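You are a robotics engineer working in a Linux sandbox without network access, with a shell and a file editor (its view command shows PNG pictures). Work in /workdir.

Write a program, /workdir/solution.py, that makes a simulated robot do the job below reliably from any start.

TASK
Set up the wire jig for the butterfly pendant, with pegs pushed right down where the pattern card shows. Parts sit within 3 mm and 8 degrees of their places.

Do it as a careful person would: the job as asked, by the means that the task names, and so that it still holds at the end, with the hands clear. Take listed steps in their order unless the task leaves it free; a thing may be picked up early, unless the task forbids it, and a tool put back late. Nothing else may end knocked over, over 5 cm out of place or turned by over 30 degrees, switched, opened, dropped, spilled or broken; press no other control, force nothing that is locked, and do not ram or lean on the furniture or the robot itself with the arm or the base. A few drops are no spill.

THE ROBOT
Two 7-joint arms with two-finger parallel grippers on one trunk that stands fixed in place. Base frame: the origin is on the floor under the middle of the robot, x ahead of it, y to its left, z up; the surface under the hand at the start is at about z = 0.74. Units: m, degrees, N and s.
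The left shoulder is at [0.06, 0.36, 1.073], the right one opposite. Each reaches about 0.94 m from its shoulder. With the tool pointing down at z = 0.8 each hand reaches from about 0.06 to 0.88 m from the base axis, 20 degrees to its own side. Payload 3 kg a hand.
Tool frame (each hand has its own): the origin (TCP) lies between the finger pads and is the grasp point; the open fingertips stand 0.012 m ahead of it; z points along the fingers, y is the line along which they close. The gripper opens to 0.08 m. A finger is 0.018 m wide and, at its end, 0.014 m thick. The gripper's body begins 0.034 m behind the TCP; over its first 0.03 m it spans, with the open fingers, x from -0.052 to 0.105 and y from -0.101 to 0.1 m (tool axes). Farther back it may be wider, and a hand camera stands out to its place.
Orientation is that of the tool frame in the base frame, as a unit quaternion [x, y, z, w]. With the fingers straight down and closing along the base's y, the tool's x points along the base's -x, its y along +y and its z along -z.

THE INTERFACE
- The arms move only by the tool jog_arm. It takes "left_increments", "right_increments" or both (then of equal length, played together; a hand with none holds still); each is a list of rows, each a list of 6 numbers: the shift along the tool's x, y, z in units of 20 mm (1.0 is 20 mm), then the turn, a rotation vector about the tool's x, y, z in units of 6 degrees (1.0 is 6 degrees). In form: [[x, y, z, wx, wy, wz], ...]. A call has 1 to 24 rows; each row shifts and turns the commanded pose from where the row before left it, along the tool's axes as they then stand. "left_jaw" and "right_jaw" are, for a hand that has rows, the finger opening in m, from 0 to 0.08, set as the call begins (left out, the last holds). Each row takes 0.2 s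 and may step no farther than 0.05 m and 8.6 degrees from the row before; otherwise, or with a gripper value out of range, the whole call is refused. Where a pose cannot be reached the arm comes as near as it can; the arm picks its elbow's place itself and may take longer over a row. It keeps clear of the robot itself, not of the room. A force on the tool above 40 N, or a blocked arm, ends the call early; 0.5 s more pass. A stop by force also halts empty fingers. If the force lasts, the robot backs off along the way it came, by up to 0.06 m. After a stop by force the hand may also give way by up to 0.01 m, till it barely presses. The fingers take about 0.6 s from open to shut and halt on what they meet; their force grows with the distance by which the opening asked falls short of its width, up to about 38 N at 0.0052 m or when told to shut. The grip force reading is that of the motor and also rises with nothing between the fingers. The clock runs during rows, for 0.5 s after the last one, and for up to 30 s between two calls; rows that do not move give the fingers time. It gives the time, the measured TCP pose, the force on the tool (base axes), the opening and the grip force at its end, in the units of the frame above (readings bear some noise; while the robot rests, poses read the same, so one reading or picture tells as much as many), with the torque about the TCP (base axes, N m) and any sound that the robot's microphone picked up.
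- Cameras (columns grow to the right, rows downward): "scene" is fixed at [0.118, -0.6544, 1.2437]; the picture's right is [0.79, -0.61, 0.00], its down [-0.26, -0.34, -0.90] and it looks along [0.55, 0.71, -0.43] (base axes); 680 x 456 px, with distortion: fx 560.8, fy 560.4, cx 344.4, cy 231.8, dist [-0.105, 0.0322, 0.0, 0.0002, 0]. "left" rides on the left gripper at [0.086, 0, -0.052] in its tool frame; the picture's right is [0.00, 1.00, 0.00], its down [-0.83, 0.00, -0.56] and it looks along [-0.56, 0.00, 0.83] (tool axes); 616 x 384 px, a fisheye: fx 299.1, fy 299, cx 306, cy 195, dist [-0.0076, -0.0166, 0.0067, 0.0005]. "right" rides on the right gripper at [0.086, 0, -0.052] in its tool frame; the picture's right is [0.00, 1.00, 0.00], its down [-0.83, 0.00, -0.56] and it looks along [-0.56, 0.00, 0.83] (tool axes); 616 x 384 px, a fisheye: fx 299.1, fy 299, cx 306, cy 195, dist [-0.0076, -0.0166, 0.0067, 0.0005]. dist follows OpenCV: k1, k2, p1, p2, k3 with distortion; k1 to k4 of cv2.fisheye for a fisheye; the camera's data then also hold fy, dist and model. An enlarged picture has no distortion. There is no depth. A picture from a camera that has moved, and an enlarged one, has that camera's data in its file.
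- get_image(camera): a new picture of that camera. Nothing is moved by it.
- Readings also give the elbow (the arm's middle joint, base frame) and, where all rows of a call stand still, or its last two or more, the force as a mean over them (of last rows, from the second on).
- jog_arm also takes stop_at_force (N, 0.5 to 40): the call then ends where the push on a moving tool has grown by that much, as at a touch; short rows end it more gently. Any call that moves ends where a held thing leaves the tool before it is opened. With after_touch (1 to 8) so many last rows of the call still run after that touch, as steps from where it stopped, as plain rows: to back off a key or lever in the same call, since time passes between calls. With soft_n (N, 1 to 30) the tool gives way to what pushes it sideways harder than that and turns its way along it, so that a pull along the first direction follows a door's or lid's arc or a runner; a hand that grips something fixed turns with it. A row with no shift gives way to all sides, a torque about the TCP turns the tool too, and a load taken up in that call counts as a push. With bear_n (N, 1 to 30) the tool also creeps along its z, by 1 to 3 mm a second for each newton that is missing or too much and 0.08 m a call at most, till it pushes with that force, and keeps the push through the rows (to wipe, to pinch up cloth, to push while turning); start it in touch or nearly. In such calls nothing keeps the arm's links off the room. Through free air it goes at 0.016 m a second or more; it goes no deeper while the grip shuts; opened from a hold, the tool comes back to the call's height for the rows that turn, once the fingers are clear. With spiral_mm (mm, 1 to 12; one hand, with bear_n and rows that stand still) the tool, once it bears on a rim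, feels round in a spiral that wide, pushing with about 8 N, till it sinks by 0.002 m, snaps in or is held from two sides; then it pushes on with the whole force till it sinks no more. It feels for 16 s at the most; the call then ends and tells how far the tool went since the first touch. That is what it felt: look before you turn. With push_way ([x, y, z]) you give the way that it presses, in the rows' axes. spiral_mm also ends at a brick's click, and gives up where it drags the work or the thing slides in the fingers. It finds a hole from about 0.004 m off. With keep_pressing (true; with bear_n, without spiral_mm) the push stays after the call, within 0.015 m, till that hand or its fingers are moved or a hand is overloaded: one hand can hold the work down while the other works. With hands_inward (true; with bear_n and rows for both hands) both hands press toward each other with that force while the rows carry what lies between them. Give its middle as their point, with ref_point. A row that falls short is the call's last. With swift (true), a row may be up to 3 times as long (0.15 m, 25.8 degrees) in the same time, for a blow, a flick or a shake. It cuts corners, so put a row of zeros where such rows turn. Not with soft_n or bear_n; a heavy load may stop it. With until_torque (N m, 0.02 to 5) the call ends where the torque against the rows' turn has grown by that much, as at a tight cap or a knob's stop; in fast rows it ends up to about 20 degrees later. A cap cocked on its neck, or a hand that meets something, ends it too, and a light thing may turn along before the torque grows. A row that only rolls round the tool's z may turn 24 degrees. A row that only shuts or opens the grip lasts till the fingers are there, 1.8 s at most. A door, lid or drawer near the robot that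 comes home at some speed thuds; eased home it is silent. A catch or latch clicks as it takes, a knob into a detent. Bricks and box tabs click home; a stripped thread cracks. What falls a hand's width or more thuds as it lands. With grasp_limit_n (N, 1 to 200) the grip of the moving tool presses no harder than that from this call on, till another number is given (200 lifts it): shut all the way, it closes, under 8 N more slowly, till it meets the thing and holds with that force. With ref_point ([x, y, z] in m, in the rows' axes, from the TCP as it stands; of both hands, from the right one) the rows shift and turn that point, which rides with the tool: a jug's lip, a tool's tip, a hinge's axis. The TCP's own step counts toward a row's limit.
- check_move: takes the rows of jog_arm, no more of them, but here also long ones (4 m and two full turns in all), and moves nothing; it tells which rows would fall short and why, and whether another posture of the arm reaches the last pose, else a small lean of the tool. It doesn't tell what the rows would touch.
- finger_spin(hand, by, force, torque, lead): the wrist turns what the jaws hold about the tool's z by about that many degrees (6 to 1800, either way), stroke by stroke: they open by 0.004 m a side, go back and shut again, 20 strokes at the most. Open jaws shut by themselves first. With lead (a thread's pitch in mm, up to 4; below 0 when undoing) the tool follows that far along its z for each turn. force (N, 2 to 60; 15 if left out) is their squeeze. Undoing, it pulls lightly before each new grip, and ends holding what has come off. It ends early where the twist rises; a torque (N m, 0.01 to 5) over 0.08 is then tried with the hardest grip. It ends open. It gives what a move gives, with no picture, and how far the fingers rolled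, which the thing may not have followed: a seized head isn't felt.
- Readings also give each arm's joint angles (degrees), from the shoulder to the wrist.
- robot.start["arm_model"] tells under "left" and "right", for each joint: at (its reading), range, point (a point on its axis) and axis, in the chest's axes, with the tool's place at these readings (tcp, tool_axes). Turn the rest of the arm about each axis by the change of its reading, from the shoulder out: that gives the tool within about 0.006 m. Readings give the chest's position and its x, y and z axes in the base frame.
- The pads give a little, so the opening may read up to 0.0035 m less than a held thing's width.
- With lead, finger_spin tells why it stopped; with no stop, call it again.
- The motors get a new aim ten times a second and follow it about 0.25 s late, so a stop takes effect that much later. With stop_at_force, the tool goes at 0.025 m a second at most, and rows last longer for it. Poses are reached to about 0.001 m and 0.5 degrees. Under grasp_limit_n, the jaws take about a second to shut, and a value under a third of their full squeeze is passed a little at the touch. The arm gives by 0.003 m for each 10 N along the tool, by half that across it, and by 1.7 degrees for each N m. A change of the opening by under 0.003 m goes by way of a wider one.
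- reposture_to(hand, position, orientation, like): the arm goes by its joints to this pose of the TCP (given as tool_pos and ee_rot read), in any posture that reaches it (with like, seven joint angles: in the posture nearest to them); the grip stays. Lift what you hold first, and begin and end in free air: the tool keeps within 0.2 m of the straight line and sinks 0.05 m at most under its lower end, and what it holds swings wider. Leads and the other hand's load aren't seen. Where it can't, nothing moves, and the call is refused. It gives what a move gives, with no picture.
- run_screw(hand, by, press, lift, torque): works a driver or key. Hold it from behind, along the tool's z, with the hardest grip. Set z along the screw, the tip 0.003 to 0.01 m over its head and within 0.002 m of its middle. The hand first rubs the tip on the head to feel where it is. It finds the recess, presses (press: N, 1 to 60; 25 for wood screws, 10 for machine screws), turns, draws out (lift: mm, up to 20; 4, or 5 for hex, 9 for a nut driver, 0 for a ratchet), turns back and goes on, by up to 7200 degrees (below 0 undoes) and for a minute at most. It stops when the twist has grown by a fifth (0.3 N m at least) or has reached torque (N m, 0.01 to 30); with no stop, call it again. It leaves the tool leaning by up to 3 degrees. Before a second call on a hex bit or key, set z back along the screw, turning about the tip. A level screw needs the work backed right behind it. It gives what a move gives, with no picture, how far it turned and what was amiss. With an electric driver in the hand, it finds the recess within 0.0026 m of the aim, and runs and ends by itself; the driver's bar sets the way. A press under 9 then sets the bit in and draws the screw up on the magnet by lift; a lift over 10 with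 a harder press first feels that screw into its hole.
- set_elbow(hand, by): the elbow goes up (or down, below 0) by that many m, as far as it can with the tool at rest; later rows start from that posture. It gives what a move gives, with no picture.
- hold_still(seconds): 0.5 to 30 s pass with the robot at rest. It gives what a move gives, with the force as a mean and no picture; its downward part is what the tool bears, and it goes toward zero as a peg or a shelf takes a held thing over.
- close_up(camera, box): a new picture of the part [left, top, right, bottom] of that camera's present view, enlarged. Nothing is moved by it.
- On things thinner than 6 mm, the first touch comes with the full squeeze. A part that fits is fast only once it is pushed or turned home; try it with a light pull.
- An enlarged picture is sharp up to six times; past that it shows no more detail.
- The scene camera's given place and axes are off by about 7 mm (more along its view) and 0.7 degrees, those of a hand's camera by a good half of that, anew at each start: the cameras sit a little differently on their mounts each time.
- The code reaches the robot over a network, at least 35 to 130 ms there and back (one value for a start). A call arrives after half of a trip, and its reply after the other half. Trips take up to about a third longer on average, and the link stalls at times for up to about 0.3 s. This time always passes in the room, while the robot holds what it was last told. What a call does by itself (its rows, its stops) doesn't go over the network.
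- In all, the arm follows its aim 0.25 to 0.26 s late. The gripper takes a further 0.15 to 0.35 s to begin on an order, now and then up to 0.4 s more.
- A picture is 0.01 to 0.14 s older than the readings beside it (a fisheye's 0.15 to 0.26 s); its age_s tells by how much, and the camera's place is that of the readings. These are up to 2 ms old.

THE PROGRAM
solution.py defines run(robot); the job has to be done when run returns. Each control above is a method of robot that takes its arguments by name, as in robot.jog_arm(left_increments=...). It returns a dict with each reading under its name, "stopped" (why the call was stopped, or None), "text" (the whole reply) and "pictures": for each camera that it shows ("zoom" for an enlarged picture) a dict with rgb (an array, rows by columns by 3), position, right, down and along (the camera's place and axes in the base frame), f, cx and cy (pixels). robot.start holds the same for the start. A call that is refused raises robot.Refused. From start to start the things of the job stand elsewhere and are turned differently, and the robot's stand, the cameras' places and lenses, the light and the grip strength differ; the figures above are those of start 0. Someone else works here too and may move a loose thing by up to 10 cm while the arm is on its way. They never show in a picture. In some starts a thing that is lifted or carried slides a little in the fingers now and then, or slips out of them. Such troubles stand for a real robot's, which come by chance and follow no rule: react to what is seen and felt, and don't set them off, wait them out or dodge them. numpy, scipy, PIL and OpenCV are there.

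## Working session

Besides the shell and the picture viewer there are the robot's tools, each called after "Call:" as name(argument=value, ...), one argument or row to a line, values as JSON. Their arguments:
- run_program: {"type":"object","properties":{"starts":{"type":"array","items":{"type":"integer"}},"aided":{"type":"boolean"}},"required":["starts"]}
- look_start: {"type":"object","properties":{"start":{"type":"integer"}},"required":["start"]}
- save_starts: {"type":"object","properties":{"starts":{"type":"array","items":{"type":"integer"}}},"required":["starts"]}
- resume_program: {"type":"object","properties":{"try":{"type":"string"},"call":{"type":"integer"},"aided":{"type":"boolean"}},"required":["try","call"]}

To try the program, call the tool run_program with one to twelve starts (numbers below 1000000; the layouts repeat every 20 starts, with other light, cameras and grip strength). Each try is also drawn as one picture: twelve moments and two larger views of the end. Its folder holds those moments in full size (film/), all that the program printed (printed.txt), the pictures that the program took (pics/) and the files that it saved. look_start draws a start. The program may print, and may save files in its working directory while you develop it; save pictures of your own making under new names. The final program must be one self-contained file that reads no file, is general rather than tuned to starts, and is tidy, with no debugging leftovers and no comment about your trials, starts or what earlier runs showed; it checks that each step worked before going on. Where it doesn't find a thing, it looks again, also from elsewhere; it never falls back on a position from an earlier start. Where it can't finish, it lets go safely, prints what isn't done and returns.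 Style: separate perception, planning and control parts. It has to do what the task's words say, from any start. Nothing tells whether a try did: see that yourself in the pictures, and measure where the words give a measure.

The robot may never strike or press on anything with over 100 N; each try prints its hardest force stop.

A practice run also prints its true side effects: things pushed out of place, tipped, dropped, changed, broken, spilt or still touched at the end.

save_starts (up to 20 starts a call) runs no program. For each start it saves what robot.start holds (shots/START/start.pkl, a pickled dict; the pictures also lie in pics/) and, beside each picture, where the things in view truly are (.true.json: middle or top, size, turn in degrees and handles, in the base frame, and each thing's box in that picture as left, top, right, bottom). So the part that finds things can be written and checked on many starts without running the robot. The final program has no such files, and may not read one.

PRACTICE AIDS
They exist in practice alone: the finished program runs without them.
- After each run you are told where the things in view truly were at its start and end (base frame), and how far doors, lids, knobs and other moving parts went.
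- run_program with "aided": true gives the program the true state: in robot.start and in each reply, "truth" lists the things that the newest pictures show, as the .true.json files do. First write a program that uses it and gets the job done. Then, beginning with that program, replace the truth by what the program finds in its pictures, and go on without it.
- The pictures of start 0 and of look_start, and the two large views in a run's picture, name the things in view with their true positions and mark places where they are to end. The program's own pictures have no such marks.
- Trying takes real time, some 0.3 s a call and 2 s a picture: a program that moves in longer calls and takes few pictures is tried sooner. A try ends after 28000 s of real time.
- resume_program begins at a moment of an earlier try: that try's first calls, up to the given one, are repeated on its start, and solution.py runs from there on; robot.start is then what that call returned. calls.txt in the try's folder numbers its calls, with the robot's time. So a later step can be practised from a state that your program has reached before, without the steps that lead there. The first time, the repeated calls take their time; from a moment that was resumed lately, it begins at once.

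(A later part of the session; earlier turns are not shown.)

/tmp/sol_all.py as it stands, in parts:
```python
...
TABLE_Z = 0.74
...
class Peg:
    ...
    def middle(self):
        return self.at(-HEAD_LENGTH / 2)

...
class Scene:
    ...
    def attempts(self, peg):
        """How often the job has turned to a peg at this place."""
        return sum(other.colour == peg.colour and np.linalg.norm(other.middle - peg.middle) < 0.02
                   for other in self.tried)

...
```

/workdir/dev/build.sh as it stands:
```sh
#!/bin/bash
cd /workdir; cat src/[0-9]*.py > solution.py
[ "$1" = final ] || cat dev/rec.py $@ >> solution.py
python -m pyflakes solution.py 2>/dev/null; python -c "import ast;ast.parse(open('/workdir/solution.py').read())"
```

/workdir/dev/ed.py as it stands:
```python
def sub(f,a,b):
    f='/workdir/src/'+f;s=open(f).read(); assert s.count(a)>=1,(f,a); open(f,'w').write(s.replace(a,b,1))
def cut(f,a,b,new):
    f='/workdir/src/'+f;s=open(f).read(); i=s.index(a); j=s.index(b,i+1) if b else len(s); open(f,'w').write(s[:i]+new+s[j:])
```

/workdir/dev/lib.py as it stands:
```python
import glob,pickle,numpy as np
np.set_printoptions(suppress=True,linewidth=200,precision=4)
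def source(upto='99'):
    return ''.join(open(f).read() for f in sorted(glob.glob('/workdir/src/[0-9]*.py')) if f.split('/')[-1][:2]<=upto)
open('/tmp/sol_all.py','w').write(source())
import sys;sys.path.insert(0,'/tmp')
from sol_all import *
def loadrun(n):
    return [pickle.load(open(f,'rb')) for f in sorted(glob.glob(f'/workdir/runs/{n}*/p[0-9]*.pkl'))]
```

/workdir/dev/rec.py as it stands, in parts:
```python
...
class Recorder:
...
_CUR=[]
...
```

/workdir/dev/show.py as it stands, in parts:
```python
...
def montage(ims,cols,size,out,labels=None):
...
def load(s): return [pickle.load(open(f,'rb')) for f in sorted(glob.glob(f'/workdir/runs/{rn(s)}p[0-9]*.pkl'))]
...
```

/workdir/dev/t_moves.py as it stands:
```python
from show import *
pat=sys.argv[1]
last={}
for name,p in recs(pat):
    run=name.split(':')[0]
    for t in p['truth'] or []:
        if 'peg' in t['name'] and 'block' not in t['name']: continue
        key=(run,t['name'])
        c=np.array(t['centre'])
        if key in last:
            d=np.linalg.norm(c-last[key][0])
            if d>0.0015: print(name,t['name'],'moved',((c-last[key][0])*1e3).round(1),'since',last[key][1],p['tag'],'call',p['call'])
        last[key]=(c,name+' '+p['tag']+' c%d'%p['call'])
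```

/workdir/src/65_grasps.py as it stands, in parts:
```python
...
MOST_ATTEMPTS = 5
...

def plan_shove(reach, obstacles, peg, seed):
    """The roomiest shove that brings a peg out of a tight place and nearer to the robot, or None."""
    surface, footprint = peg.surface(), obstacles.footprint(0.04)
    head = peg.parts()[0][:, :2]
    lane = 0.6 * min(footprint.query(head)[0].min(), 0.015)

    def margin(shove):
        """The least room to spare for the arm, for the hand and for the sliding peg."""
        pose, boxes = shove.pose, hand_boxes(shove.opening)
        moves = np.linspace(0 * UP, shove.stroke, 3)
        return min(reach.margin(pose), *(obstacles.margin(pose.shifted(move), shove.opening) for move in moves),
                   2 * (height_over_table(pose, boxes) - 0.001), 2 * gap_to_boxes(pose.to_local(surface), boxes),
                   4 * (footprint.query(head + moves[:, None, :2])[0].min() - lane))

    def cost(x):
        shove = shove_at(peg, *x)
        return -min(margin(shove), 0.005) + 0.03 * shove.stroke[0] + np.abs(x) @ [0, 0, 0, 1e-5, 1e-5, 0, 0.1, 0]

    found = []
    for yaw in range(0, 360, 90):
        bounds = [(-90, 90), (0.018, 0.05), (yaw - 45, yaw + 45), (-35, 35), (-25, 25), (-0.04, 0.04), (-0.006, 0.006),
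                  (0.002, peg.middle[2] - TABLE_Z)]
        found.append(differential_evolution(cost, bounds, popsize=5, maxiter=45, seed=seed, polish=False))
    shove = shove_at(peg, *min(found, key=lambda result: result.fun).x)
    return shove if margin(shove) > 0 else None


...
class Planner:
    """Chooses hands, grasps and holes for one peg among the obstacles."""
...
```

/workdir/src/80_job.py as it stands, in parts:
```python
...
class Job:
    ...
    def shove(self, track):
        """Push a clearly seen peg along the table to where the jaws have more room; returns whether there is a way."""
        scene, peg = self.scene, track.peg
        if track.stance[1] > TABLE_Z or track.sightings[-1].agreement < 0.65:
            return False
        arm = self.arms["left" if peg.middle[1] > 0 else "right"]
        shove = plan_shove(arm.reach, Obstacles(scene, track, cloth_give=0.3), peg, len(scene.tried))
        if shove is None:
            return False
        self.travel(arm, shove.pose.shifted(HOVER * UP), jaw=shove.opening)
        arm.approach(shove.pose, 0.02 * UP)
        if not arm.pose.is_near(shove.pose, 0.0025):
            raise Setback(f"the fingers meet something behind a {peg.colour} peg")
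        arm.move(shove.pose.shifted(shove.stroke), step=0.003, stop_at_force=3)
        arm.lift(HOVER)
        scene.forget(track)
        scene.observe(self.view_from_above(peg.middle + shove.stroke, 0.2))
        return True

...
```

```bash
cd /workdir; grep -h -B4 -A16 "SHOVE" runs/025_*/log.txt | cut -c1-190; echo; grep -h NEXT runs/025_*/log.txt | awk '{print $NF}' | tr '\n' ' '
```

```text
NEXT ('black [0.8148 0.3421 0.7465] [-0.46  0.89  0.  ]', 'lying', 3.5, 0.94)
  p60 c219 t372.3 handle left
  REFINE [-0.3 -0.5  0. ] 3
  PLAN black [0.8149 0.342  0.7465] [-0.46  0.89  0.  ] None
  SHOVE black [0.8149 0.342  0.7465] [-0.46  0.89  0.  ] dir-170 len48 yaw-70 z[ 0.24 -0.2  -0.95] op0.010 at [0.8475 0.3445 0.7613] d[13.3 30.  13.6  7.7]
    c223 handle/shove/approach left [0.8484, 0.3448, 0.7798] F[0.0, 0.3, 0.0] w0.0102 
    c224 handle/shove/approach left [0.8467, 0.345, 0.7602] F[0.0, 0.8, 0.3] w0.0102 
    c225 handle/shove/approach left [0.8475, 0.3442, 0.7617] F[-0.5, 0.4, 0.2] w0.0102 
    c226 handle/shove left [0.8009, 0.3354, 0.7624] F[-0.5, 0.5, -0.8] w0.0102 
  p61 c229 t415.0 handle/shove left
NEXT ('black [0.7777 0.3284 0.7465] [-0.31  0.95  0.  ]', 'lying', 0.9, 0.93)
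  p62 c232 t421.5 handle left
  REFINE [0.2 0.2 0. ] 4
  PLAN black [0.778  0.3287 0.7465] [-0.37  0.93  0.  ] left>right A4 lean15 yaw-68 at [0.774  0.3389 0.7538] w0.0048 d[ 1.  11.8  8.4  3. ]
  p63 c235 t430.3 handle/pick left
  REFINE [0.  0.8 0. ] 1
    c236 handle/pick/approach left [0.7739, 0.3394, 0.7728] F[-0.2, -0.2, -0.5] w0.011 
    c237 handle/pick/approach left [0.7749, 0.3395, 0.7542] F[0.0, 0.0, 0.8] w0.011 
    c238 handle/pick/approach left [0.7734, 0.3387, 0.7538] F[0.7, -0.2, 0.0] w0.011 
    c239 handle/pick/grip left [0.7734, 0.3387, 0.7537] F[0.1, -0.6, -0.5] w0.0039 
    c243 handle/hand_over/approach right [0.5509, -0.0236, 0.8917] F[0.0, 0.2, 0.3] w0.0286 
--
NEXT ('black [ 0.7685 -0.1158  0.7465] [-0.06  1.    0.  ]', 'lying', 3.7, 1.0)
  p72 c285 t517.9 handle right
  REFINE [-0.5  0.2  0. ] 3
  PLAN black [ 0.7683 -0.116   0.7465] [-0.05  1.    0.  ] None
  SHOVE black [ 0.7683 -0.116   0.7465] [-0.05  1.    0.  ] dir96 len42 yaw182 z[ 0.53 -0.01 -0.85] op0.070 at [ 0.7595 -0.188   0.7626] d[ 4.4 30.   5.3 17.6]
    c287 handle/shove/approach right [0.7602, -0.1899, 0.7814] F[0.2, -0.2, 0.3] w0.0696 
    c288 handle/shove/approach right [0.7602, -0.1888, 0.7635] F[-1.1, -0.4, 0.6] w0.0696 
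    c289 handle/shove/approach right [0.7601, -0.1877, 0.7626] F[-0.1, 1.3, -0.2] w0.0696 
    c290 handle/shove right [0.7548, -0.1464, 0.7618] F[-0.2, 0.1, -0.8] w0.0696 
  p73 c293 t552.6 handle/shove right
NEXT ('black [ 0.7695 -0.0904  0.7465] [0.1  0.99 0.  ]', 'lying', 1.0, 0.99)
  p74 c295 t556.3 handle right
  REFINE [ 0.6 -0.   0. ] 3
  PLAN black [ 0.7694 -0.09    0.7465] [0.05 1.   0.  ] None
NEXT ('black [ 0.7694 -0.09    0.7465] [0.05 1.   0.  ]', 'lying', 2.0, 0.98)
  p75 c297 t559.5 handle right
  REFINE [0.2 0.3 0. ] 3
  PLAN black [ 0.7695 -0.09    0.7465] [0.06 1.   0.  ] None
  SHOVE black [ 0.7695 -0.09    0.7465] [0.06 1.   0.  ] dir90 len32 yaw178 z[ 0.53 -0.01 -0.85] op0.022 at [ 0.7594 -0.137   0.7613] d[ 5.1 30.   2.2 30. ]
    c299 handle/shove/approach right [0.7592, -0.1379, 0.7811] F[-0.2, -0.1, -1.4] w0.0213 
    c300 handle/shove/approach right [0.7586, -0.137, 0.7611] F[-0.2, -1.1, 0.0] w0.0213 
    c301 handle/shove/approach right [0.7604, -0.1367, 0.7616] F[-0.1, -0.5, -0.9] w0.0213 
    c302 handle/shove right [0.7587, -0.1046, 0.7608] F[-0.2, -0.1, -1.4] w0.0213 
  p76 c305 t592.9 handle/shove right
NEXT ('black [ 0.7698 -0.0613  0.7465] [0.1  0.99 0.  ]', 'lying', 0.9, 0.94)
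  p77 c307 t595.2 handle right
  REFINE [0.5 0.1 0. ] 5
  PLAN black [ 0.7695 -0.061   0.7465] [0.02 1.   0.  ] None
NEXT ('black [ 0.7695 -0.061   0.7465] [0.02 1.   0.  ]', 'lying', 1.9, 0.95)
  p78 c309 t598.5 handle right
  REFINE [0.4 0.1 0. ] 5
  PLAN black [ 0.7695 -0.061   0.7465] [0.01 1.   0.  ] None
  SHOVE black [ 0.7695 -0.061   0.7465] [0.01 1.   0.  ] dir92 len42 yaw182 z[ 0.53  0.01 -0.85] op0.054 at [ 0.7579 -0.0562  0.7612] d[ 4.8 30.   3.2 30. ]
    c311 handle/shove/approach right [0.758, -0.0562, 0.7798] F[0.3, 0.1, 0.3] w0.0545 
    c312 handle/shove/approach right [0.759, -0.0557, 0.7614] F[0.5, 0.4, 0.3] w0.0545 
    c313 handle/shove/approach right [0.7577, -0.0569, 0.762] F[-0.5, -0.2, 0.2] w0.0545 
    c314 handle/shove right [0.7572, -0.0389, 0.7597] F[0.5, 0.0, 0.3] w0.0545 stopped in row 8 (right hand): the force on the tool changed by as much as was asked; the commanded pose now li
  p79 c317 t630.2 handle/shove right
NEXT ('black [ 0.7706 -0.0445  0.7465] [0.1  0.99 0.  ]', 'lying', 1.0, 0.97)
  p80 c320 t638.4 handle right
  REFINE [0.2 0.2 0. ] 1
  PLAN black [ 0.7694 -0.0443  0.7465] [0.13 0.99 0.  ] None
  SHOVE black [ 0.7694 -0.0443  0.7465] [0.13 0.99 0.  ] dir-91 len44 yaw184 z[ 0.55  0.1  -0.83] op0.039 at [0.7573 0.0041 0.7629] d[14.9 30.   2.9 30. ]
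    c323 handle/shove/approach right [0.7575, 0.0045, 0.7819] F[-0.3, 0.0, 0.6] w0.0393 
    c324 handle/shove/approach right [0.7578, 0.0046, 0.7633] F[-0.5, 0.5, -0.6] w0.0393 
    c325 handle/shove/approach right [0.7574, 0.0037, 0.7639] F[-0.5, -0.8, -0.1] w0.0393 
    c326 handle/shove right [0.7564, -0.0392, 0.7607] F[-0.6, -0.9, -0.3] w0.0393 
  p81 c329 t677.0 handle/shove right
NEXT ('black [ 0.7695 -0.0724  0.7465] [-0.1   0.99  0.  ]', 'lying', 0.9, 0.91)
  p82 c331 t680.5 handle right
  REFINE [-0.8  0.   0. ] 6
  PLAN black [ 0.77   -0.072   0.7465] [0. 1. 0.] right>None None lean0.0 yaw-0 at [ 0.7624 -0.075   0.7552] w0.0300 d[ 8.3 11.1  0.1 30. ]
  SHOVE black [ 0.77   -0.072   0.7465] [0. 1. 0.] dir90 len42 yaw179 z[ 0.56 -0.05 -0.83] op0.043 at [ 0.7569 -0.1293  0.762 ] d[ 3.7 30.   3.5 30. ]
    c333 handle/shove/approach right [0.7562, -0.1278, 0.7824] F[-0.6, -0.3, 0.1] w0.0422 
    c334 handle/shove/approach right [0.7573, -0.1303, 0.7616] F[0.0, -0.2, 0.1] w0.0422 
    c335 handle/shove/approach right [0.7566, -0.1295, 0.762] F[0.8, 0.2, 0.8] w0.0422 
    c336 handle/shove right [0.7568, -0.1035, 0.7628] F[0.3, -0.2, 0.1] w0.0422 stopped in row 10 (right hand): the force on the tool changed by as much as was asked; the commanded pose now 
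  p83 c339 t711.4 handle/shove right
NEXT ('black [ 0.7706 -0.0663  0.7465] [0.1  0.99 0.  ]', 'lying', 1.0, 0.99)
  p84 c342 t719.3 handle right
  REFINE [-0.1  0.2  0. ] 1
  PLAN black [ 0.7687 -0.0669  0.7465] [0.08 1.   0.  ] right>None None lean0.0 yaw-5 at [ 0.7609 -0.0693  0.7552] w0.0300 d[ 3.8 11.4 -0.3 30. ]
  p85 c344 t722.5 handle/pick right
  REFINE [-0.5  0.2  0. ] 1
    c345 handle/pick/approach right [0.7602, -0.0672, 0.7752] F[-0.3, -0.1, 0.5] w0.0392 
    c346 handle/pick/approach right [0.7614, -0.0701, 0.7544] F[-0.2, -0.2, -0.9] w0.0392 
    c347 handle/pick/approach right [0.7601, -0.0692, 0.756] F[-0.2, 0.3, 0.0] w0.0392 
    c348 handle/pick/grip right [0.7601, -0.0692, 0.756] F[-0.7, 0.8, 0.3] w0.0288 
    c351 handle/put_down/approach right [0.4589, -0.0385, 0.7596] F[-0.5, 0.8, -0.2] w0.0288 

0.98) 0.98) 0.81) 0.94) 0.93) 0.66) 0.93) 0.99) 0.99) 0.85) 0.92) 0.88) 0.72) 0.91) 0.98) 0.96) 0.96) 0.86) 0.98) 0.81) 0.99) 0.93) 0.91) 0.97) 0.94) 0.93) 0.56) 1.0) 0.99) 0.98) 0.94) 0.95) 0.97) 0.91) 0.99) 0.92) 
```

```bash
cd /workdir/dev; python - <<'E'
from ed import *
sub('65_grasps.py','def plan_shove(reach, obstacles, peg, seed):','def plan_shove(reach, obstacles, peg, attempt):')
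sub('65_grasps.py','''    """The roomiest shove that brings a peg out of a tight place and nearer to the robot, or None."""
''','''    """The roomiest shove that brings a peg nearer to the robot or, at the last attempt, aside; or None."""
    veer = 45 if attempt < MOST_ATTEMPTS else 90
''')
sub('65_grasps.py','''        bounds = [(-90, 90), (0.018, 0.05), (yaw - 45, yaw + 45), (-35, 35), (-25, 25), (-0.04, 0.04), (-0.006, 0.006),
                  (0.002, peg.middle[2] - TABLE_Z)]''','''        bounds = [(-veer, veer), (0.018, 0.05), (yaw - 45, yaw + 45), (-35, 35), (-25, 25), (-0.04, 0.04),
                  (-0.006, 0.006), (0.002, peg.middle[2] - TABLE_Z)]''')
sub('65_grasps.py','seed=seed','seed=attempt')
sub('80_job.py','peg, len(scene.tried))','peg, scene.attempts(peg))')
E
cat > x_force.py <<'E'

MOST_SETBACKS=5
_plan=Planner.plan;_FORCED=[]
def _p2(s):
    tr=_CUR[0];m=s.peg.middle
    if m[0]>0.77 and tr.stance[1]==TABLE_Z and not any(np.linalg.norm(m-q)<0.08 for q in _FORCED):
        _FORCED.append(m)
        if _JOB[0].shove(tr): return None
    return _plan(s)
Planner.plan=_p2;_JOB=[]
def run(robot):
    r=Recorder(robot);r.job=Job(r);_JOB.append(r.job);r.job.run()
E
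cd ..; dev/build.sh dev/x_force.py
```

```text
(no output)
```

Call:
run_program(
  starts=[1004,1009,1010,1012,1016,1017],
  aided=true,
)

```text
start 1004: the program ran to its end; ended at 721 s after 369 calls; force stops 0; side effects: none; picture: runs/026_start1004/film.png
truly, at the start (base frame, m): wire jig plate middle [0.77, 0.0, 0.748], turned -90.0 degrees; blue jig peg middle [0.65, 0.232, 0.755], turned -120.0 degrees; gold jig peg middle [0.765, 0.379, 0.755], turned 160.0 degrees; red jig peg middle [0.78, 0.241, 0.761], turned 88.0 degrees; black jig peg middle [0.829, 0.288, 0.761], turned 88.0 degrees; black jig peg middle [0.835, 0.134, 0.746], turned -148.0 degrees; black jig peg middle [0.739, -0.39, 0.746], turned 57.0 degrees; red jig peg middle [0.77, -0.192, 0.761], turned 90.0 degrees; blue jig peg middle [0.77, -0.24, 0.761], turned 90.0 degrees; red jig peg middle [0.77, -0.288, 0.761], turned 90.0 degrees; black jig peg middle [0.787, -0.142, 0.746], turned 98.0 degrees; gold jig peg middle [0.879, -0.259, 0.755], turned -131.0 degrees; green jig peg middle [0.722, -0.192, 0.761], turned 90.0 degrees; dark peg block middle [0.77, -0.24, 0.749], turned -90.0 degrees; green jig peg middle [0.731, 0.194, 0.761], turned 88.0 degrees; green jig peg middle [0.779, 0.193, 0.761], turned 88.0 degrees
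truly, at the end (base frame, m): wire jig plate middle [0.77, 0.0, 0.748], turned -90.0 degrees; blue jig peg middle [0.734, 0.037, 0.759], turned -134.0 degrees; gold jig peg middle [0.806, 0.054, 0.759], turned 130.0 degrees; red jig peg middle [0.716, 0.001, 0.759], turned 26.0 degrees; black jig peg middle [0.77, 0.037, 0.759], turned 73.0 degrees; black jig peg middle [0.77, -0.036, 0.759], turned -87.0 degrees; black jig peg middle [0.824, 0.018, 0.759], turned -111.0 degrees; red jig peg middle [0.752, 0.0, 0.759], turned 120.0 degrees; blue jig peg middle [0.734, -0.035, 0.759], turned 165.0 degrees; red jig peg middle [0.787, 0.001, 0.759], turned 75.0 degrees; black jig peg middle [0.824, -0.018, 0.759], turned -108.0 degrees; gold jig peg middle [0.806, -0.054, 0.759], turned 151.0 degrees; green jig peg middle [0.723, -0.191, 0.761], turned 90.0 degrees; green jig peg middle [0.73, 0.194, 0.761], turned 88.0 degrees; dark peg block middle [0.771, -0.239, 0.749], turned -90.0 degrees; pale peg block middle [0.78, 0.24, 0.749], turned -92.0 degrees
gold peg set in B2
blue peg set in F3
black peg set in D3
red peg set in G5
red peg set in E5
blue peg set in F7
red peg set in C5
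black peg set in D7
black peg set in A6
gold peg set in B8
black peg set in A4
The jig is set up.

start 1009: the program ran to its end; ended at 793 s after 414 calls; force stops 0; side effects: none; picture: runs/026_start1009/film.png
truly, at the start (base frame, m): wire jig plate middle [0.527, 0.05, 0.748], turned 167.0 degrees; blue jig peg middle [0.605, 0.391, 0.749], turned 175.0 degrees; gold jig peg middle [0.644, 0.43, 0.755], turned 171.0 degrees; red jig peg middle [0.658, 0.331, 0.761], turned -13.0 degrees; black jig peg middle [0.779, 0.327, 0.746], turned 20.0 degrees; black jig peg middle [0.751, 0.247, 0.746], turned -4.0 degrees; black jig peg middle [0.553, -0.258, 0.746], turned -90.0 degrees; red jig peg middle [0.738, -0.077, 0.755], turned -113.0 degrees; blue jig peg middle [0.649, -0.188, 0.761], turned 91.0 degrees; red jig peg middle [0.65, -0.236, 0.761], turned 91.0 degrees; black jig peg middle [0.677, -0.046, 0.746], turned -130.0 degrees; gold jig peg middle [0.713, -0.288, 0.752], turned 0.0 degrees; green jig peg middle [0.601, -0.141, 0.761], turned 91.0 degrees; green jig peg middle [0.601, 0.24, 0.761], turned 84.0 degrees; dark peg block middle [0.65, -0.188, 0.749], turned -89.0 degrees; green jig peg middle [0.648, 0.236, 0.761], turned 84.0 degrees
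truly, at the end (base frame, m): wire jig plate middle [0.524, 0.051, 0.748], turned 167.0 degrees; blue jig peg middle [0.568, 0.078, 0.759], turned -125.0 degrees; gold jig peg middle [0.463, 0.029, 0.759], turned 125.0 degrees; red jig peg middle [0.536, 0.104, 0.759], turned -43.0 degrees; black jig peg middle [0.494, 0.002, 0.759], turned 100.0 degrees; black jig peg middle [0.529, -0.006, 0.759], turned -23.0 degrees; black jig peg middle [0.489, 0.059, 0.759], turned -98.0 degrees; red jig peg middle [0.52, 0.033, 0.759], turned -98.0 degrees; blue jig peg middle [0.497, 0.094, 0.759], turned 120.0 degrees; red jig peg middle [0.528, 0.068, 0.759], turned 165.0 degrees; black jig peg middle [0.559, 0.042, 0.759], turned -31.0 degrees; gold jig peg middle [0.568, 0.004, 0.759], turned -176.0 degrees; pale peg block middle [0.653, 0.283, 0.749], turned -96.0 degrees; green jig peg middle [0.601, 0.24, 0.761], turned 84.0 degrees; green jig peg middle [0.648, 0.235, 0.761], turned 84.0 degrees; dark peg block middle [0.65, -0.188, 0.749], turned -89.0 degrees
gold peg set in B8
red peg set in C5
red peg set in G5
blue peg set in F7
red peg set in E5
Taking stock again: stopped in row 8 (left hand): the held thing left the tool; the commanded pose is now the measured one
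blue peg set in F3
black peg set in A4
black peg set in A6
black peg set in D3
black peg set in D7
gold peg set in B2
The jig is set up.

start 1010: the program ran to its end; ended at 712 s after 377 calls; force stops 0; side effects: none; picture: runs/026_start1010/film.png
truly, at the start (base frame, m): wire jig plate middle [0.567, -0.027, 0.748], turned -24.0 degrees; blue jig peg middle [0.604, 0.326, 0.755], turned -152.0 degrees; gold jig peg middle [0.672, 0.306, 0.755], turned 59.0 degrees; red jig peg middle [0.67, 0.19, 0.761], turned 90.0 degrees; black jig peg middle [0.797, 0.227, 0.746], turned 56.0 degrees; black jig peg middle [0.757, 0.183, 0.746], turned 100.0 degrees; black jig peg middle [0.72, -0.437, 0.746], turned -77.0 degrees; red jig peg middle [0.639, -0.23, 0.761], turned 95.0 degrees; blue jig peg middle [0.643, -0.278, 0.761], turned 95.0 degrees; red jig peg middle [0.647, -0.326, 0.761], turned 95.0 degrees; black jig peg middle [0.742, -0.218, 0.746], turned -85.0 degrees; gold jig peg middle [0.778, -0.289, 0.755], turned 61.0 degrees; green jig peg middle [0.67, 0.142, 0.761], turned 90.0 degrees; green jig peg middle [0.622, 0.142, 0.761], turned 90.0 degrees; green jig peg middle [0.592, -0.234, 0.761], turned 95.0 degrees; pale peg block middle [0.67, 0.19, 0.749], turned -90.0 degrees
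truly, at the end (base frame, m): wire jig plate middle [0.567, -0.027, 0.748], turned -24.0 degrees; blue jig peg middle [0.52, -0.045, 0.759], turned 164.0 degrees; gold jig peg middle [0.533, 0.028, 0.759], turned 28.0 degrees; red jig peg middle [0.574, -0.011, 0.759], turned 74.0 degrees; black jig peg middle [0.6, -0.042, 0.759], turned -93.0 degrees; black jig peg middle [0.534, -0.013, 0.759], turned -101.0 degrees; black jig peg middle [0.605, 0.016, 0.759], turned -136.0 degrees; red jig peg middle [0.545, -0.076, 0.759], turned 79.0 degrees; blue jig peg middle [0.585, -0.074, 0.759], turned 127.0 degrees; red jig peg middle [0.56, -0.044, 0.759], turned 126.0 degrees; black jig peg middle [0.573, 0.03, 0.759], turned 49.0 degrees; gold jig peg middle [0.631, -0.017, 0.759], turned 79.0 degrees; dark peg block middle [0.643, -0.278, 0.749], turned -85.0 degrees; green jig peg middle [0.591, -0.234, 0.761], turned 95.0 degrees; pale peg block middle [0.669, 0.19, 0.749], turned -90.0 degrees; green jig peg middle [0.621, 0.142, 0.761], turned 90.0 degrees
blue peg set in F3
gold peg set in B2
red peg set in C5
red peg set in G5
blue peg set in F7
red peg set in E5
black peg set in D7
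black peg set in A4
gold peg set in B8
black peg set in A6
black peg set in D3
The jig is set up.

start 1012: the program ran to its end; ended at 663 s after 366 calls; force stops 0; side effects: none; picture: runs/026_start1012/film.png
truly, at the start (base frame, m): wire jig plate middle [0.558, 0.056, 0.748], turned -157.0 degrees; blue jig peg middle [0.658, 0.42, 0.755], turned -121.0 degrees; gold jig peg middle [0.737, 0.452, 0.755], turned -89.0 degrees; red jig peg middle [0.67, 0.29, 0.761], turned 90.0 degrees; black jig peg middle [0.775, 0.385, 0.746], turned -106.0 degrees; black jig peg middle [0.759, 0.116, 0.746], turned 0.0 degrees; black jig peg middle [0.622, -0.238, 0.761], turned 90.0 degrees; red jig peg middle [0.728, -0.007, 0.755], turned 99.0 degrees; blue jig peg middle [0.67, -0.19, 0.761], turned 90.0 degrees; red jig peg middle [0.67, -0.238, 0.761], turned 90.0 degrees; black jig peg middle [0.718, -0.142, 0.761], turned 90.0 degrees; gold jig peg middle [0.794, -0.187, 0.755], turned 90.0 degrees; green jig peg middle [0.622, 0.242, 0.761], turned 90.0 degrees; green jig peg middle [0.622, -0.142, 0.761], turned 90.0 degrees; green jig peg middle [0.67, 0.242, 0.761], turned 90.0 degrees; dark peg block middle [0.67, -0.19, 0.749], turned -90.0 degrees
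truly, at the end (base frame, m): wire jig plate middle [0.558, 0.056, 0.748], turned -157.0 degrees; blue jig peg middle [0.577, 0.104, 0.759], turned -151.0 degrees; gold jig peg middle [0.622, 0.044, 0.759], turned -134.0 degrees; red jig peg middle [0.565, 0.04, 0.759], turned 60.0 degrees; black jig peg middle [0.525, 0.042, 0.759], turned 2.0 degrees; black jig peg middle [0.591, 0.07, 0.759], turned -117.0 degrees; black jig peg middle [0.596, 0.013, 0.759], turned 91.0 degrees; red jig peg middle [0.537, 0.106, 0.759], turned 99.0 degrees; blue jig peg middle [0.51, 0.076, 0.759], turned 105.0 degrees; red jig peg middle [0.551, 0.073, 0.759], turned 165.0 degrees; black jig peg middle [0.562, -0.001, 0.759], turned 121.0 degrees; gold jig peg middle [0.522, 0.002, 0.759], turned 47.0 degrees; pale peg block middle [0.67, 0.29, 0.749], turned -90.0 degrees; green jig peg middle [0.622, 0.242, 0.761], turned 90.0 degrees; green jig peg middle [0.67, 0.242, 0.761], turned 90.0 degrees; dark peg block middle [0.67, -0.19, 0.749], turned -90.0 degrees
gold peg set in B2
blue peg set in F3
red peg set in G5
red peg set in C5
black peg set in A6
blue peg set in F7
red peg set in E5
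black peg set in A4
black peg set in D7
gold peg set in B8
black peg set in D3
The jig is set up.

start 1016: the program ran to its end; ended at 851 s after 436 calls; force stops 0; side effects: none; picture: runs/026_start1016/film.png
truly, at the start (base frame, m): wire jig plate middle [0.599, 0.095, 0.748], turned 36.0 degrees; blue jig peg middle [0.593, 0.276, 0.755], turned -40.0 degrees; gold jig peg middle [0.702, 0.475, 0.755], turned 16.0 degrees; red jig peg middle [0.708, 0.325, 0.761], turned 89.0 degrees; black jig peg middle [0.789, 0.364, 0.746], turned -179.0 degrees; black jig peg middle [0.785, 0.249, 0.746], turned 112.0 degrees; black jig peg middle [0.681, -0.222, 0.746], turned -69.0 degrees; red jig peg middle [0.72, -0.092, 0.761], turned 90.0 degrees; blue jig peg middle [0.72, -0.14, 0.761], turned 90.0 degrees; red jig peg middle [0.766, -0.269, 0.755], turned -93.0 degrees; black jig peg middle [0.782, -0.032, 0.746], turned 12.0 degrees; gold jig peg middle [0.823, -0.179, 0.752], turned 91.0 degrees; dark peg block middle [0.72, -0.14, 0.749], turned -90.0 degrees; green jig peg middle [0.672, -0.092, 0.761], turned 90.0 degrees; green jig peg middle [0.659, 0.278, 0.761], turned 89.0 degrees; purple beaded t-shirt middle [0.934, -0.251, 0.774], its own corners (two of the hem, then the upper outer ends) [[0.855, -0.259, 0.741], [0.926, -0.247, 0.741], [0.983, -0.348, 0.741], [0.88, -0.175, 0.741]], the middle of its top edge [1.021, -0.274, 0.748], 20% lying open
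truly, at the end (base frame, m): wire jig plate middle [0.599, 0.095, 0.748], turned 36.0 degrees; blue jig peg middle [0.649, 0.087, 0.759], turned -56.0 degrees; gold jig peg middle [0.622, 0.156, 0.759], turned -15.0 degrees; red jig peg middle [0.588, 0.11, 0.759], turned 59.0 degrees; black jig peg middle [0.628, 0.117, 0.759], turned -177.0 degrees; black jig peg middle [0.57, 0.074, 0.759], turned 12.0 degrees; black jig peg middle [0.553, 0.128, 0.759], turned -91.0 degrees; red jig peg middle [0.61, 0.081, 0.759], turned 45.0 degrees; blue jig peg middle [0.591, 0.045, 0.759], turned 105.0 degrees; red jig peg middle [0.63, 0.051, 0.759], turned -76.0 degrees; black jig peg middle [0.581, 0.15, 0.759], turned 59.0 degrees; gold jig peg middle [0.534, 0.092, 0.759], turned 131.0 degrees; green jig peg middle [0.656, 0.275, 0.761], turned 93.0 degrees; pale peg block middle [0.701, 0.325, 0.749], turned -87.0 degrees; green jig peg middle [0.704, 0.278, 0.761], turned 93.0 degrees; dark peg block middle [0.71, -0.141, 0.749], turned -96.0 degrees
gold peg set in B8
blue peg set in F7
red peg set in G5
red peg set in C5
red peg set in E5
blue peg set in F3
black peg set in D3
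black peg set in A6
gold peg set in B2
black peg set in A4
Taking stock again: a black peg is not where it was
black peg set in D7
The jig is set up.

start 1017: the program ran to its end; ended at 752 s after 394 calls; force stops 0; side effects: none; picture: runs/026_start1017/film.png
truly, at the start (base frame, m): wire jig plate middle [0.676, -0.035, 0.748], turned 86.0 degrees; blue jig peg middle [0.723, 0.303, 0.755], turned 154.0 degrees; gold jig peg middle [0.776, 0.368, 0.755], turned -132.0 degrees; red jig peg middle [0.704, 0.169, 0.761], turned 90.0 degrees; black jig peg middle [0.828, 0.215, 0.746], turned 87.0 degrees; black jig peg middle [0.752, 0.121, 0.761], turned 90.0 degrees; black jig peg middle [0.588, -0.424, 0.746], turned 15.0 degrees; red jig peg middle [0.678, -0.187, 0.755], turned 151.0 degrees; blue jig peg middle [0.694, -0.318, 0.761], turned 102.0 degrees; red jig peg middle [0.704, -0.365, 0.761], turned 102.0 degrees; black jig peg middle [0.752, -0.209, 0.746], turned 93.0 degrees; gold jig peg middle [0.816, -0.299, 0.755], turned 83.0 degrees; green jig peg middle [0.656, 0.121, 0.761], turned 90.0 degrees; green jig peg middle [0.637, -0.281, 0.761], turned 102.0 degrees; green jig peg middle [0.704, 0.121, 0.761], turned 90.0 degrees; pale peg block middle [0.704, 0.169, 0.749], turned -90.0 degrees
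truly, at the end (base frame, m): wire jig plate middle [0.676, -0.035, 0.748], turned 86.0 degrees; blue jig peg middle [0.714, -0.002, 0.759], turned 123.0 degrees; gold jig peg middle [0.636, -0.086, 0.759], turned -91.0 degrees; red jig peg middle [0.658, -0.033, 0.759], turned 74.0 degrees; black jig peg middle [0.673, -0.07, 0.759], turned -48.0 degrees; black jig peg middle [0.624, -0.012, 0.759], turned 75.0 degrees; black jig peg middle [0.621, -0.048, 0.759], turned -76.0 degrees; red jig peg middle [0.693, -0.036, 0.759], turned 166.0 degrees; blue jig peg middle [0.709, -0.074, 0.759], turned 146.0 degrees; red jig peg middle [0.729, -0.038, 0.759], turned 132.0 degrees; black jig peg middle [0.679, 0.001, 0.759], turned -120.0 degrees; gold jig peg middle [0.645, 0.022, 0.759], turned 86.0 degrees; green jig peg middle [0.637, -0.281, 0.761], turned 102.0 degrees; dark peg block middle [0.694, -0.318, 0.749], turned -78.0 degrees; pale peg block middle [0.705, 0.169, 0.749], turned -90.0 degrees; green jig peg middle [0.657, 0.12, 0.761], turned 90.0 degrees
blue peg set in F7
red peg set in E5
red peg set in C5
black peg set in A6
blue peg set in F3
red peg set in G5
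gold peg set in B2
black peg set in D3
black peg set in D7
gold peg set in B8
black peg set in A4
The jig is set up.
```

```bash
cd /workdir; grep -E "SHOVE|handle/shove (left|right) \[" runs/026_*/log.txt | cut -c15-230 | sed 's/\/log.txt://' | cut -c1-185; cd dev; python t_moves.py 026 2>&1 | tail -8 | cut -c1-200
```

```text
1004  SHOVE black [0.8371 0.1313 0.7465] [ 0.54 -0.84  0.  ] dir178 len53 yaw3 z[ 0.27  0.01 -0.96] op0.003 at [0.8562 0.1291 0.758 ] d[ 7.6 15.2 11.6 30. ]
1004    c194 handle/shove left [0.8036, 0.1324, 0.7575] F[-0.1, 0.0, 0.7] w0.0036 
1004  SHOVE black [ 0.7852 -0.1429  0.7465] [-0.99 -0.14  0.  ] dir-178 len53 yaw83 z[-0.   -0.01 -1.  ] op0.054 at [ 0.7821 -0.1365  0.7572] d[16.2 30.  16.  30. ]
1004    c234 handle/shove right [0.7295, -0.1382, 0.7568] F[0.0, 0.6, -0.9] w0.0532 
1004  SHOVE gold [ 0.8801 -0.2585  0.752 ] [-0. -0. -1.] dir-135 len21 yaw178 z[ 0.47  0.   -0.88] op0.039 at [ 0.8951 -0.2634  0.7742] d[30.  30.   7.   9.2]
1004    c279 handle/shove right [0.8815, -0.2773, 0.7728] F[0.7, -0.8, 0.8] w0.0387 
1009  SHOVE black [0.7783 0.3299 0.7465] [-0.34  0.94  0.  ] dir-137 len44 yaw-24 z[ 0.25  0.03 -0.97] op0.012 at [0.8007 0.3492 0.7602] d[19.5 28.   8.5  7.4]
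1009    c218 handle/shove left [0.7677, 0.3194, 0.7606] F[0.4, -0.1, 0.2] w0.0126 
1010  SHOVE gold [ 0.7769 -0.2884  0.752 ] [-0. -0. -1.] dir143 len50 yaw79 z[-0.05 -0.03 -1.  ] op0.077 at [ 0.7543 -0.2956  0.775 ] d[ 6.  30.  21.4 17.5]
1010    c90 handle/shove right [0.7136, -0.2645, 0.7757] F[-1.0, 0.4, -0.1] w0.0761 
1010  SHOVE black [0.7943 0.2282 0.7465] [-0.82  0.57  0.  ] dir-179 len38 yaw-88 z[ 0.39 -0.08 -0.92] op0.079 at [0.8618 0.227  0.7779] d[16.2 26.3  8.6  5.5]
1010    c182 handle/shove left [0.8237, 0.2267, 0.7775] F[0.1, -0.2, 0.3] w0.0788 
1012  SHOVE gold [ 0.7937 -0.1884  0.752 ] [-0. -0. -1.] dir158 len32 yaw94 z[-0.07  0.   -1.  ] op0.068 at [ 0.7786 -0.2009  0.7762] d[ 8.6 30.  15.6 11.8]
1012    c112 handle/shove right [0.7488, -0.1904, 0.7777] F[0.1, 0.0, -0.1] w0.0681 
1016  SHOVE black [0.7887 0.3601 0.7465] [ 0.05 -1.    0.  ] dir144 len24 yaw1 z[-0.   -0.02 -1.  ] op0.028 at [0.8119 0.373  0.7549] d[20.2 30.  10.1 30. ]
1016    c166 handle/shove left [0.793, 0.3872, 0.7547] F[0.5, 0.2, 0.6] w0.0282 
1016  SHOVE black [0.7818 0.2484 0.7465] [-0.93 -0.36  0.  ] dir-144 len46 yaw-3 z[ 0.15 -0.01 -0.99] op0.022 at [0.8079 0.2488 0.7593] d[20.  12.4  4.7 30. ]
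1016    c175 handle/shove left [0.7842, 0.2314, 0.7593] F[-0.5, -0.3, 0.7] w0.0215 stopped in row 12 (left hand): the force on the tool changed by as much as was asked; the commanded po
1016  SHOVE black [ 0.7805 -0.0297  0.7465] [-0.22  0.98  0.  ] dir180 len53 yaw21 z[ 0.13  0.07 -0.99] op0.068 at [ 0.7884 -0.0016  0.7604] d[15.  24.1  7.8 30. ]
1016    c214 handle/shove right [0.7347, -0.0001, 0.7604] F[-1.4, -0.2, 0.0] w0.0673 
1016  SHOVE gold [ 0.8192 -0.1796  0.752 ] [-1.    0.01  0.  ] dir-156 len40 yaw191 z[ 0.3   0.06 -0.95] op0.007 at [ 0.8482 -0.1586  0.7661] d[30.  30.   7.8  6.2]
1016    c255 handle/shove right [0.8112, -0.1751, 0.7662] F[0.5, 0.4, 0.4] w0.0069 
1017  SHOVE gold [0.7751 0.3682 0.752 ] [-0. -0. -1.] dir179 len53 yaw91 z[ 0.01 -0.   -1.  ] op0.060 at [0.762  0.367  0.7707] d[30. 30. 30. 30.]
1017    c50 handle/shove left [0.7112, 0.366, 0.7718] F[0.3, -0.9, 0.5] w0.0597 
1017  SHOVE gold [ 0.8148 -0.2985  0.752 ] [-0. -0. -1.] dir136 len53 yaw186 z[ 0.06  0.03 -1.  ] op0.014 at [ 0.8353 -0.3322  0.7715] d[30.  30.  15.9  6.2]
1017    c102 handle/shove right [0.796, -0.2932, 0.7721] F[0.2, 0.0, 0.2] w0.0132 
1017  SHOVE black [0.8245 0.2154 0.7465] [-1.    0.05  0.  ] dir-171 len38 yaw-187 z[ 0.19 -0.02 -0.98] op0.015 at [0.8569 0.2333 0.7602] d[30.  30.   9.   6.1]
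1017    c225 handle/shove left [0.8202, 0.2276, 0.7593] F[0.0, 0.5, 0.2] w0.0146 stopped in row 13 (left hand): the force on the tool changed by as much as was asked; the commanded pose
026/1009:63 teal beaded t-shirt moved [-1. -1. -1.] since 026/1009:62 handle c212 handle/shove call 221
026/1009:94 wire jig plate moved [-3.  1.  0.] since 026/1009:93 handle/seat c401 handle/seat call 410
026/1016:49 pale peg block moved [-7.  0.  0.] since 026/1016:48 handle c161 handle/shove call 169
026/1016:65 dark peg block moved [-10.  -1.   0.] since 026/1016:64 handle c251 handle/shove call 258
```

```bash
cd /workdir; tail -32 runs/026_start1009/log.txt | cut -c1-200; cd dev; cat > t_x.py <<'E'
from show import *
ims=[]
for r,ks in (('026_start1009',(93,94)),('026_start1016',(48,49,64,65))):
  for k in ks:
    p=pickle.load(open(f'../runs/{r}/p{k:03d}.pkl','rb'));ims.append(p['rgb'])
montage(ims,3,430,'v1.png')
E
python t_x.py
```

```text
  p88 c369 t691.0 handle/seat left
  HELD black [ 0.0035 -0.0004  0.0185] [0.25 0.01 0.97] -> black [ 0.0032 -0.      0.0183] [0.26 0.   0.96]
    c371 handle/seat/push_home/approach left [0.4896, 0.0576, 0.7969] F[0.0, -0.6, 0.3] w0.0115 
    c372 handle/seat/push_home/approach left [0.4901, 0.0578, 0.7901] F[0.0, -0.3, 0.0] w0.0115 
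    c373 handle/seat/push_home/approach left [0.4903, 0.0563, 0.7899] F[0.5, -0.4, -0.2] w0.0115 
    c374 handle/seat/push_home left [0.4907, 0.0569, 0.7745] F[0.1, 0.6, 0.0] w0.0115 stopped in row 10 (left hand): the force on the tool changed by as much as was asked; the commanded pose now lies 
  p89 c377 t705.8 handle/seat left
NEXT ('gold [ 0.7107 -0.286   0.752 ] [-0.1   0.99  0.  ]', 'lying', 2.5, 0.86)
  p90 c381 t714.9 handle right
  REFINE [0.6 0.1 0. ] 6
  PLAN gold [ 0.7124 -0.2859  0.752 ] [0. 1. 0.] right>left B2 lean15 yaw90 at [ 0.7124 -0.2749  0.7583] w0.0048 d[ 4.5 30.  30.   5.6]
  p91 c383 t720.3 handle/pick right
  REFINE [0.3 0.1 0. ] 1
    c384 handle/pick/approach right [0.7125, -0.2746, 0.7795] F[-0.6, -0.3, -1.0] w0.0159 
    c385 handle/pick/approach right [0.7121, -0.2738, 0.758] F[0.5, 0.0, 1.0] w0.0159 
    c386 handle/pick/approach right [0.7122, -0.2753, 0.7582] F[0.0, 0.4, 0.9] w0.0159 
    c387 handle/pick/grip right [0.7129, -0.275, 0.758] F[-0.5, 0.3, 0.4] w0.0037 
    c392 handle/hand_over/approach left [0.549, 0.0191, 0.8946] F[-0.5, 0.0, 0.3] w0.0396 
    c393 handle/hand_over/approach left [0.5484, 0.0082, 0.8837] F[0.0, 0.8, 0.5] w0.0396 
    c394 handle/hand_over/approach left [0.5484, 0.0097, 0.8837] F[0.5, -0.6, -0.6] w0.0396 
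    c395 handle/hand_over/grip left [0.5481, 0.0099, 0.8838] F[-2.9, 0.7, 0.8] w0.0231 
  p92 c400 t756.5 handle/seat left
  PLATE [-0.2 -0.3 -0.2]
  p93 c401 t756.5 handle/seat left
  HELD gold [0.0029 0.0003 0.0186] [0.26 0.01 0.96] -> gold [ 0.0037 -0.0004  0.0194] [0.25 0.   0.97]
    c403 handle/seat/push_home/approach left [0.5696, 0.0031, 0.7993] F[-0.4, 0.0, 0.3] w0.0231 
    c404 handle/seat/push_home/approach left [0.5708, 0.0041, 0.7898] F[-0.4, -0.5, -0.1] w0.0231 
    c405 handle/seat/push_home/approach left [0.5708, 0.004, 0.7908] F[0.8, 0.5, -0.4] w0.0231 
    c406 handle/seat/push_home left [0.5713, 0.0038, 0.7863] F[-0.2, 0.4, -1.0] w0.0231 stopped in row 4 (left hand): the force on the tool changed by as much as was asked; the commanded pose now lies
    c407 handle/seat/push_home left [0.5663, 0.0049, 0.7752] F[-0.7, 0.7, 8.0] w0.0231 
  p94 c410 t784.0 handle/seat left
  p95 c412 t786.7 check_plate left
```

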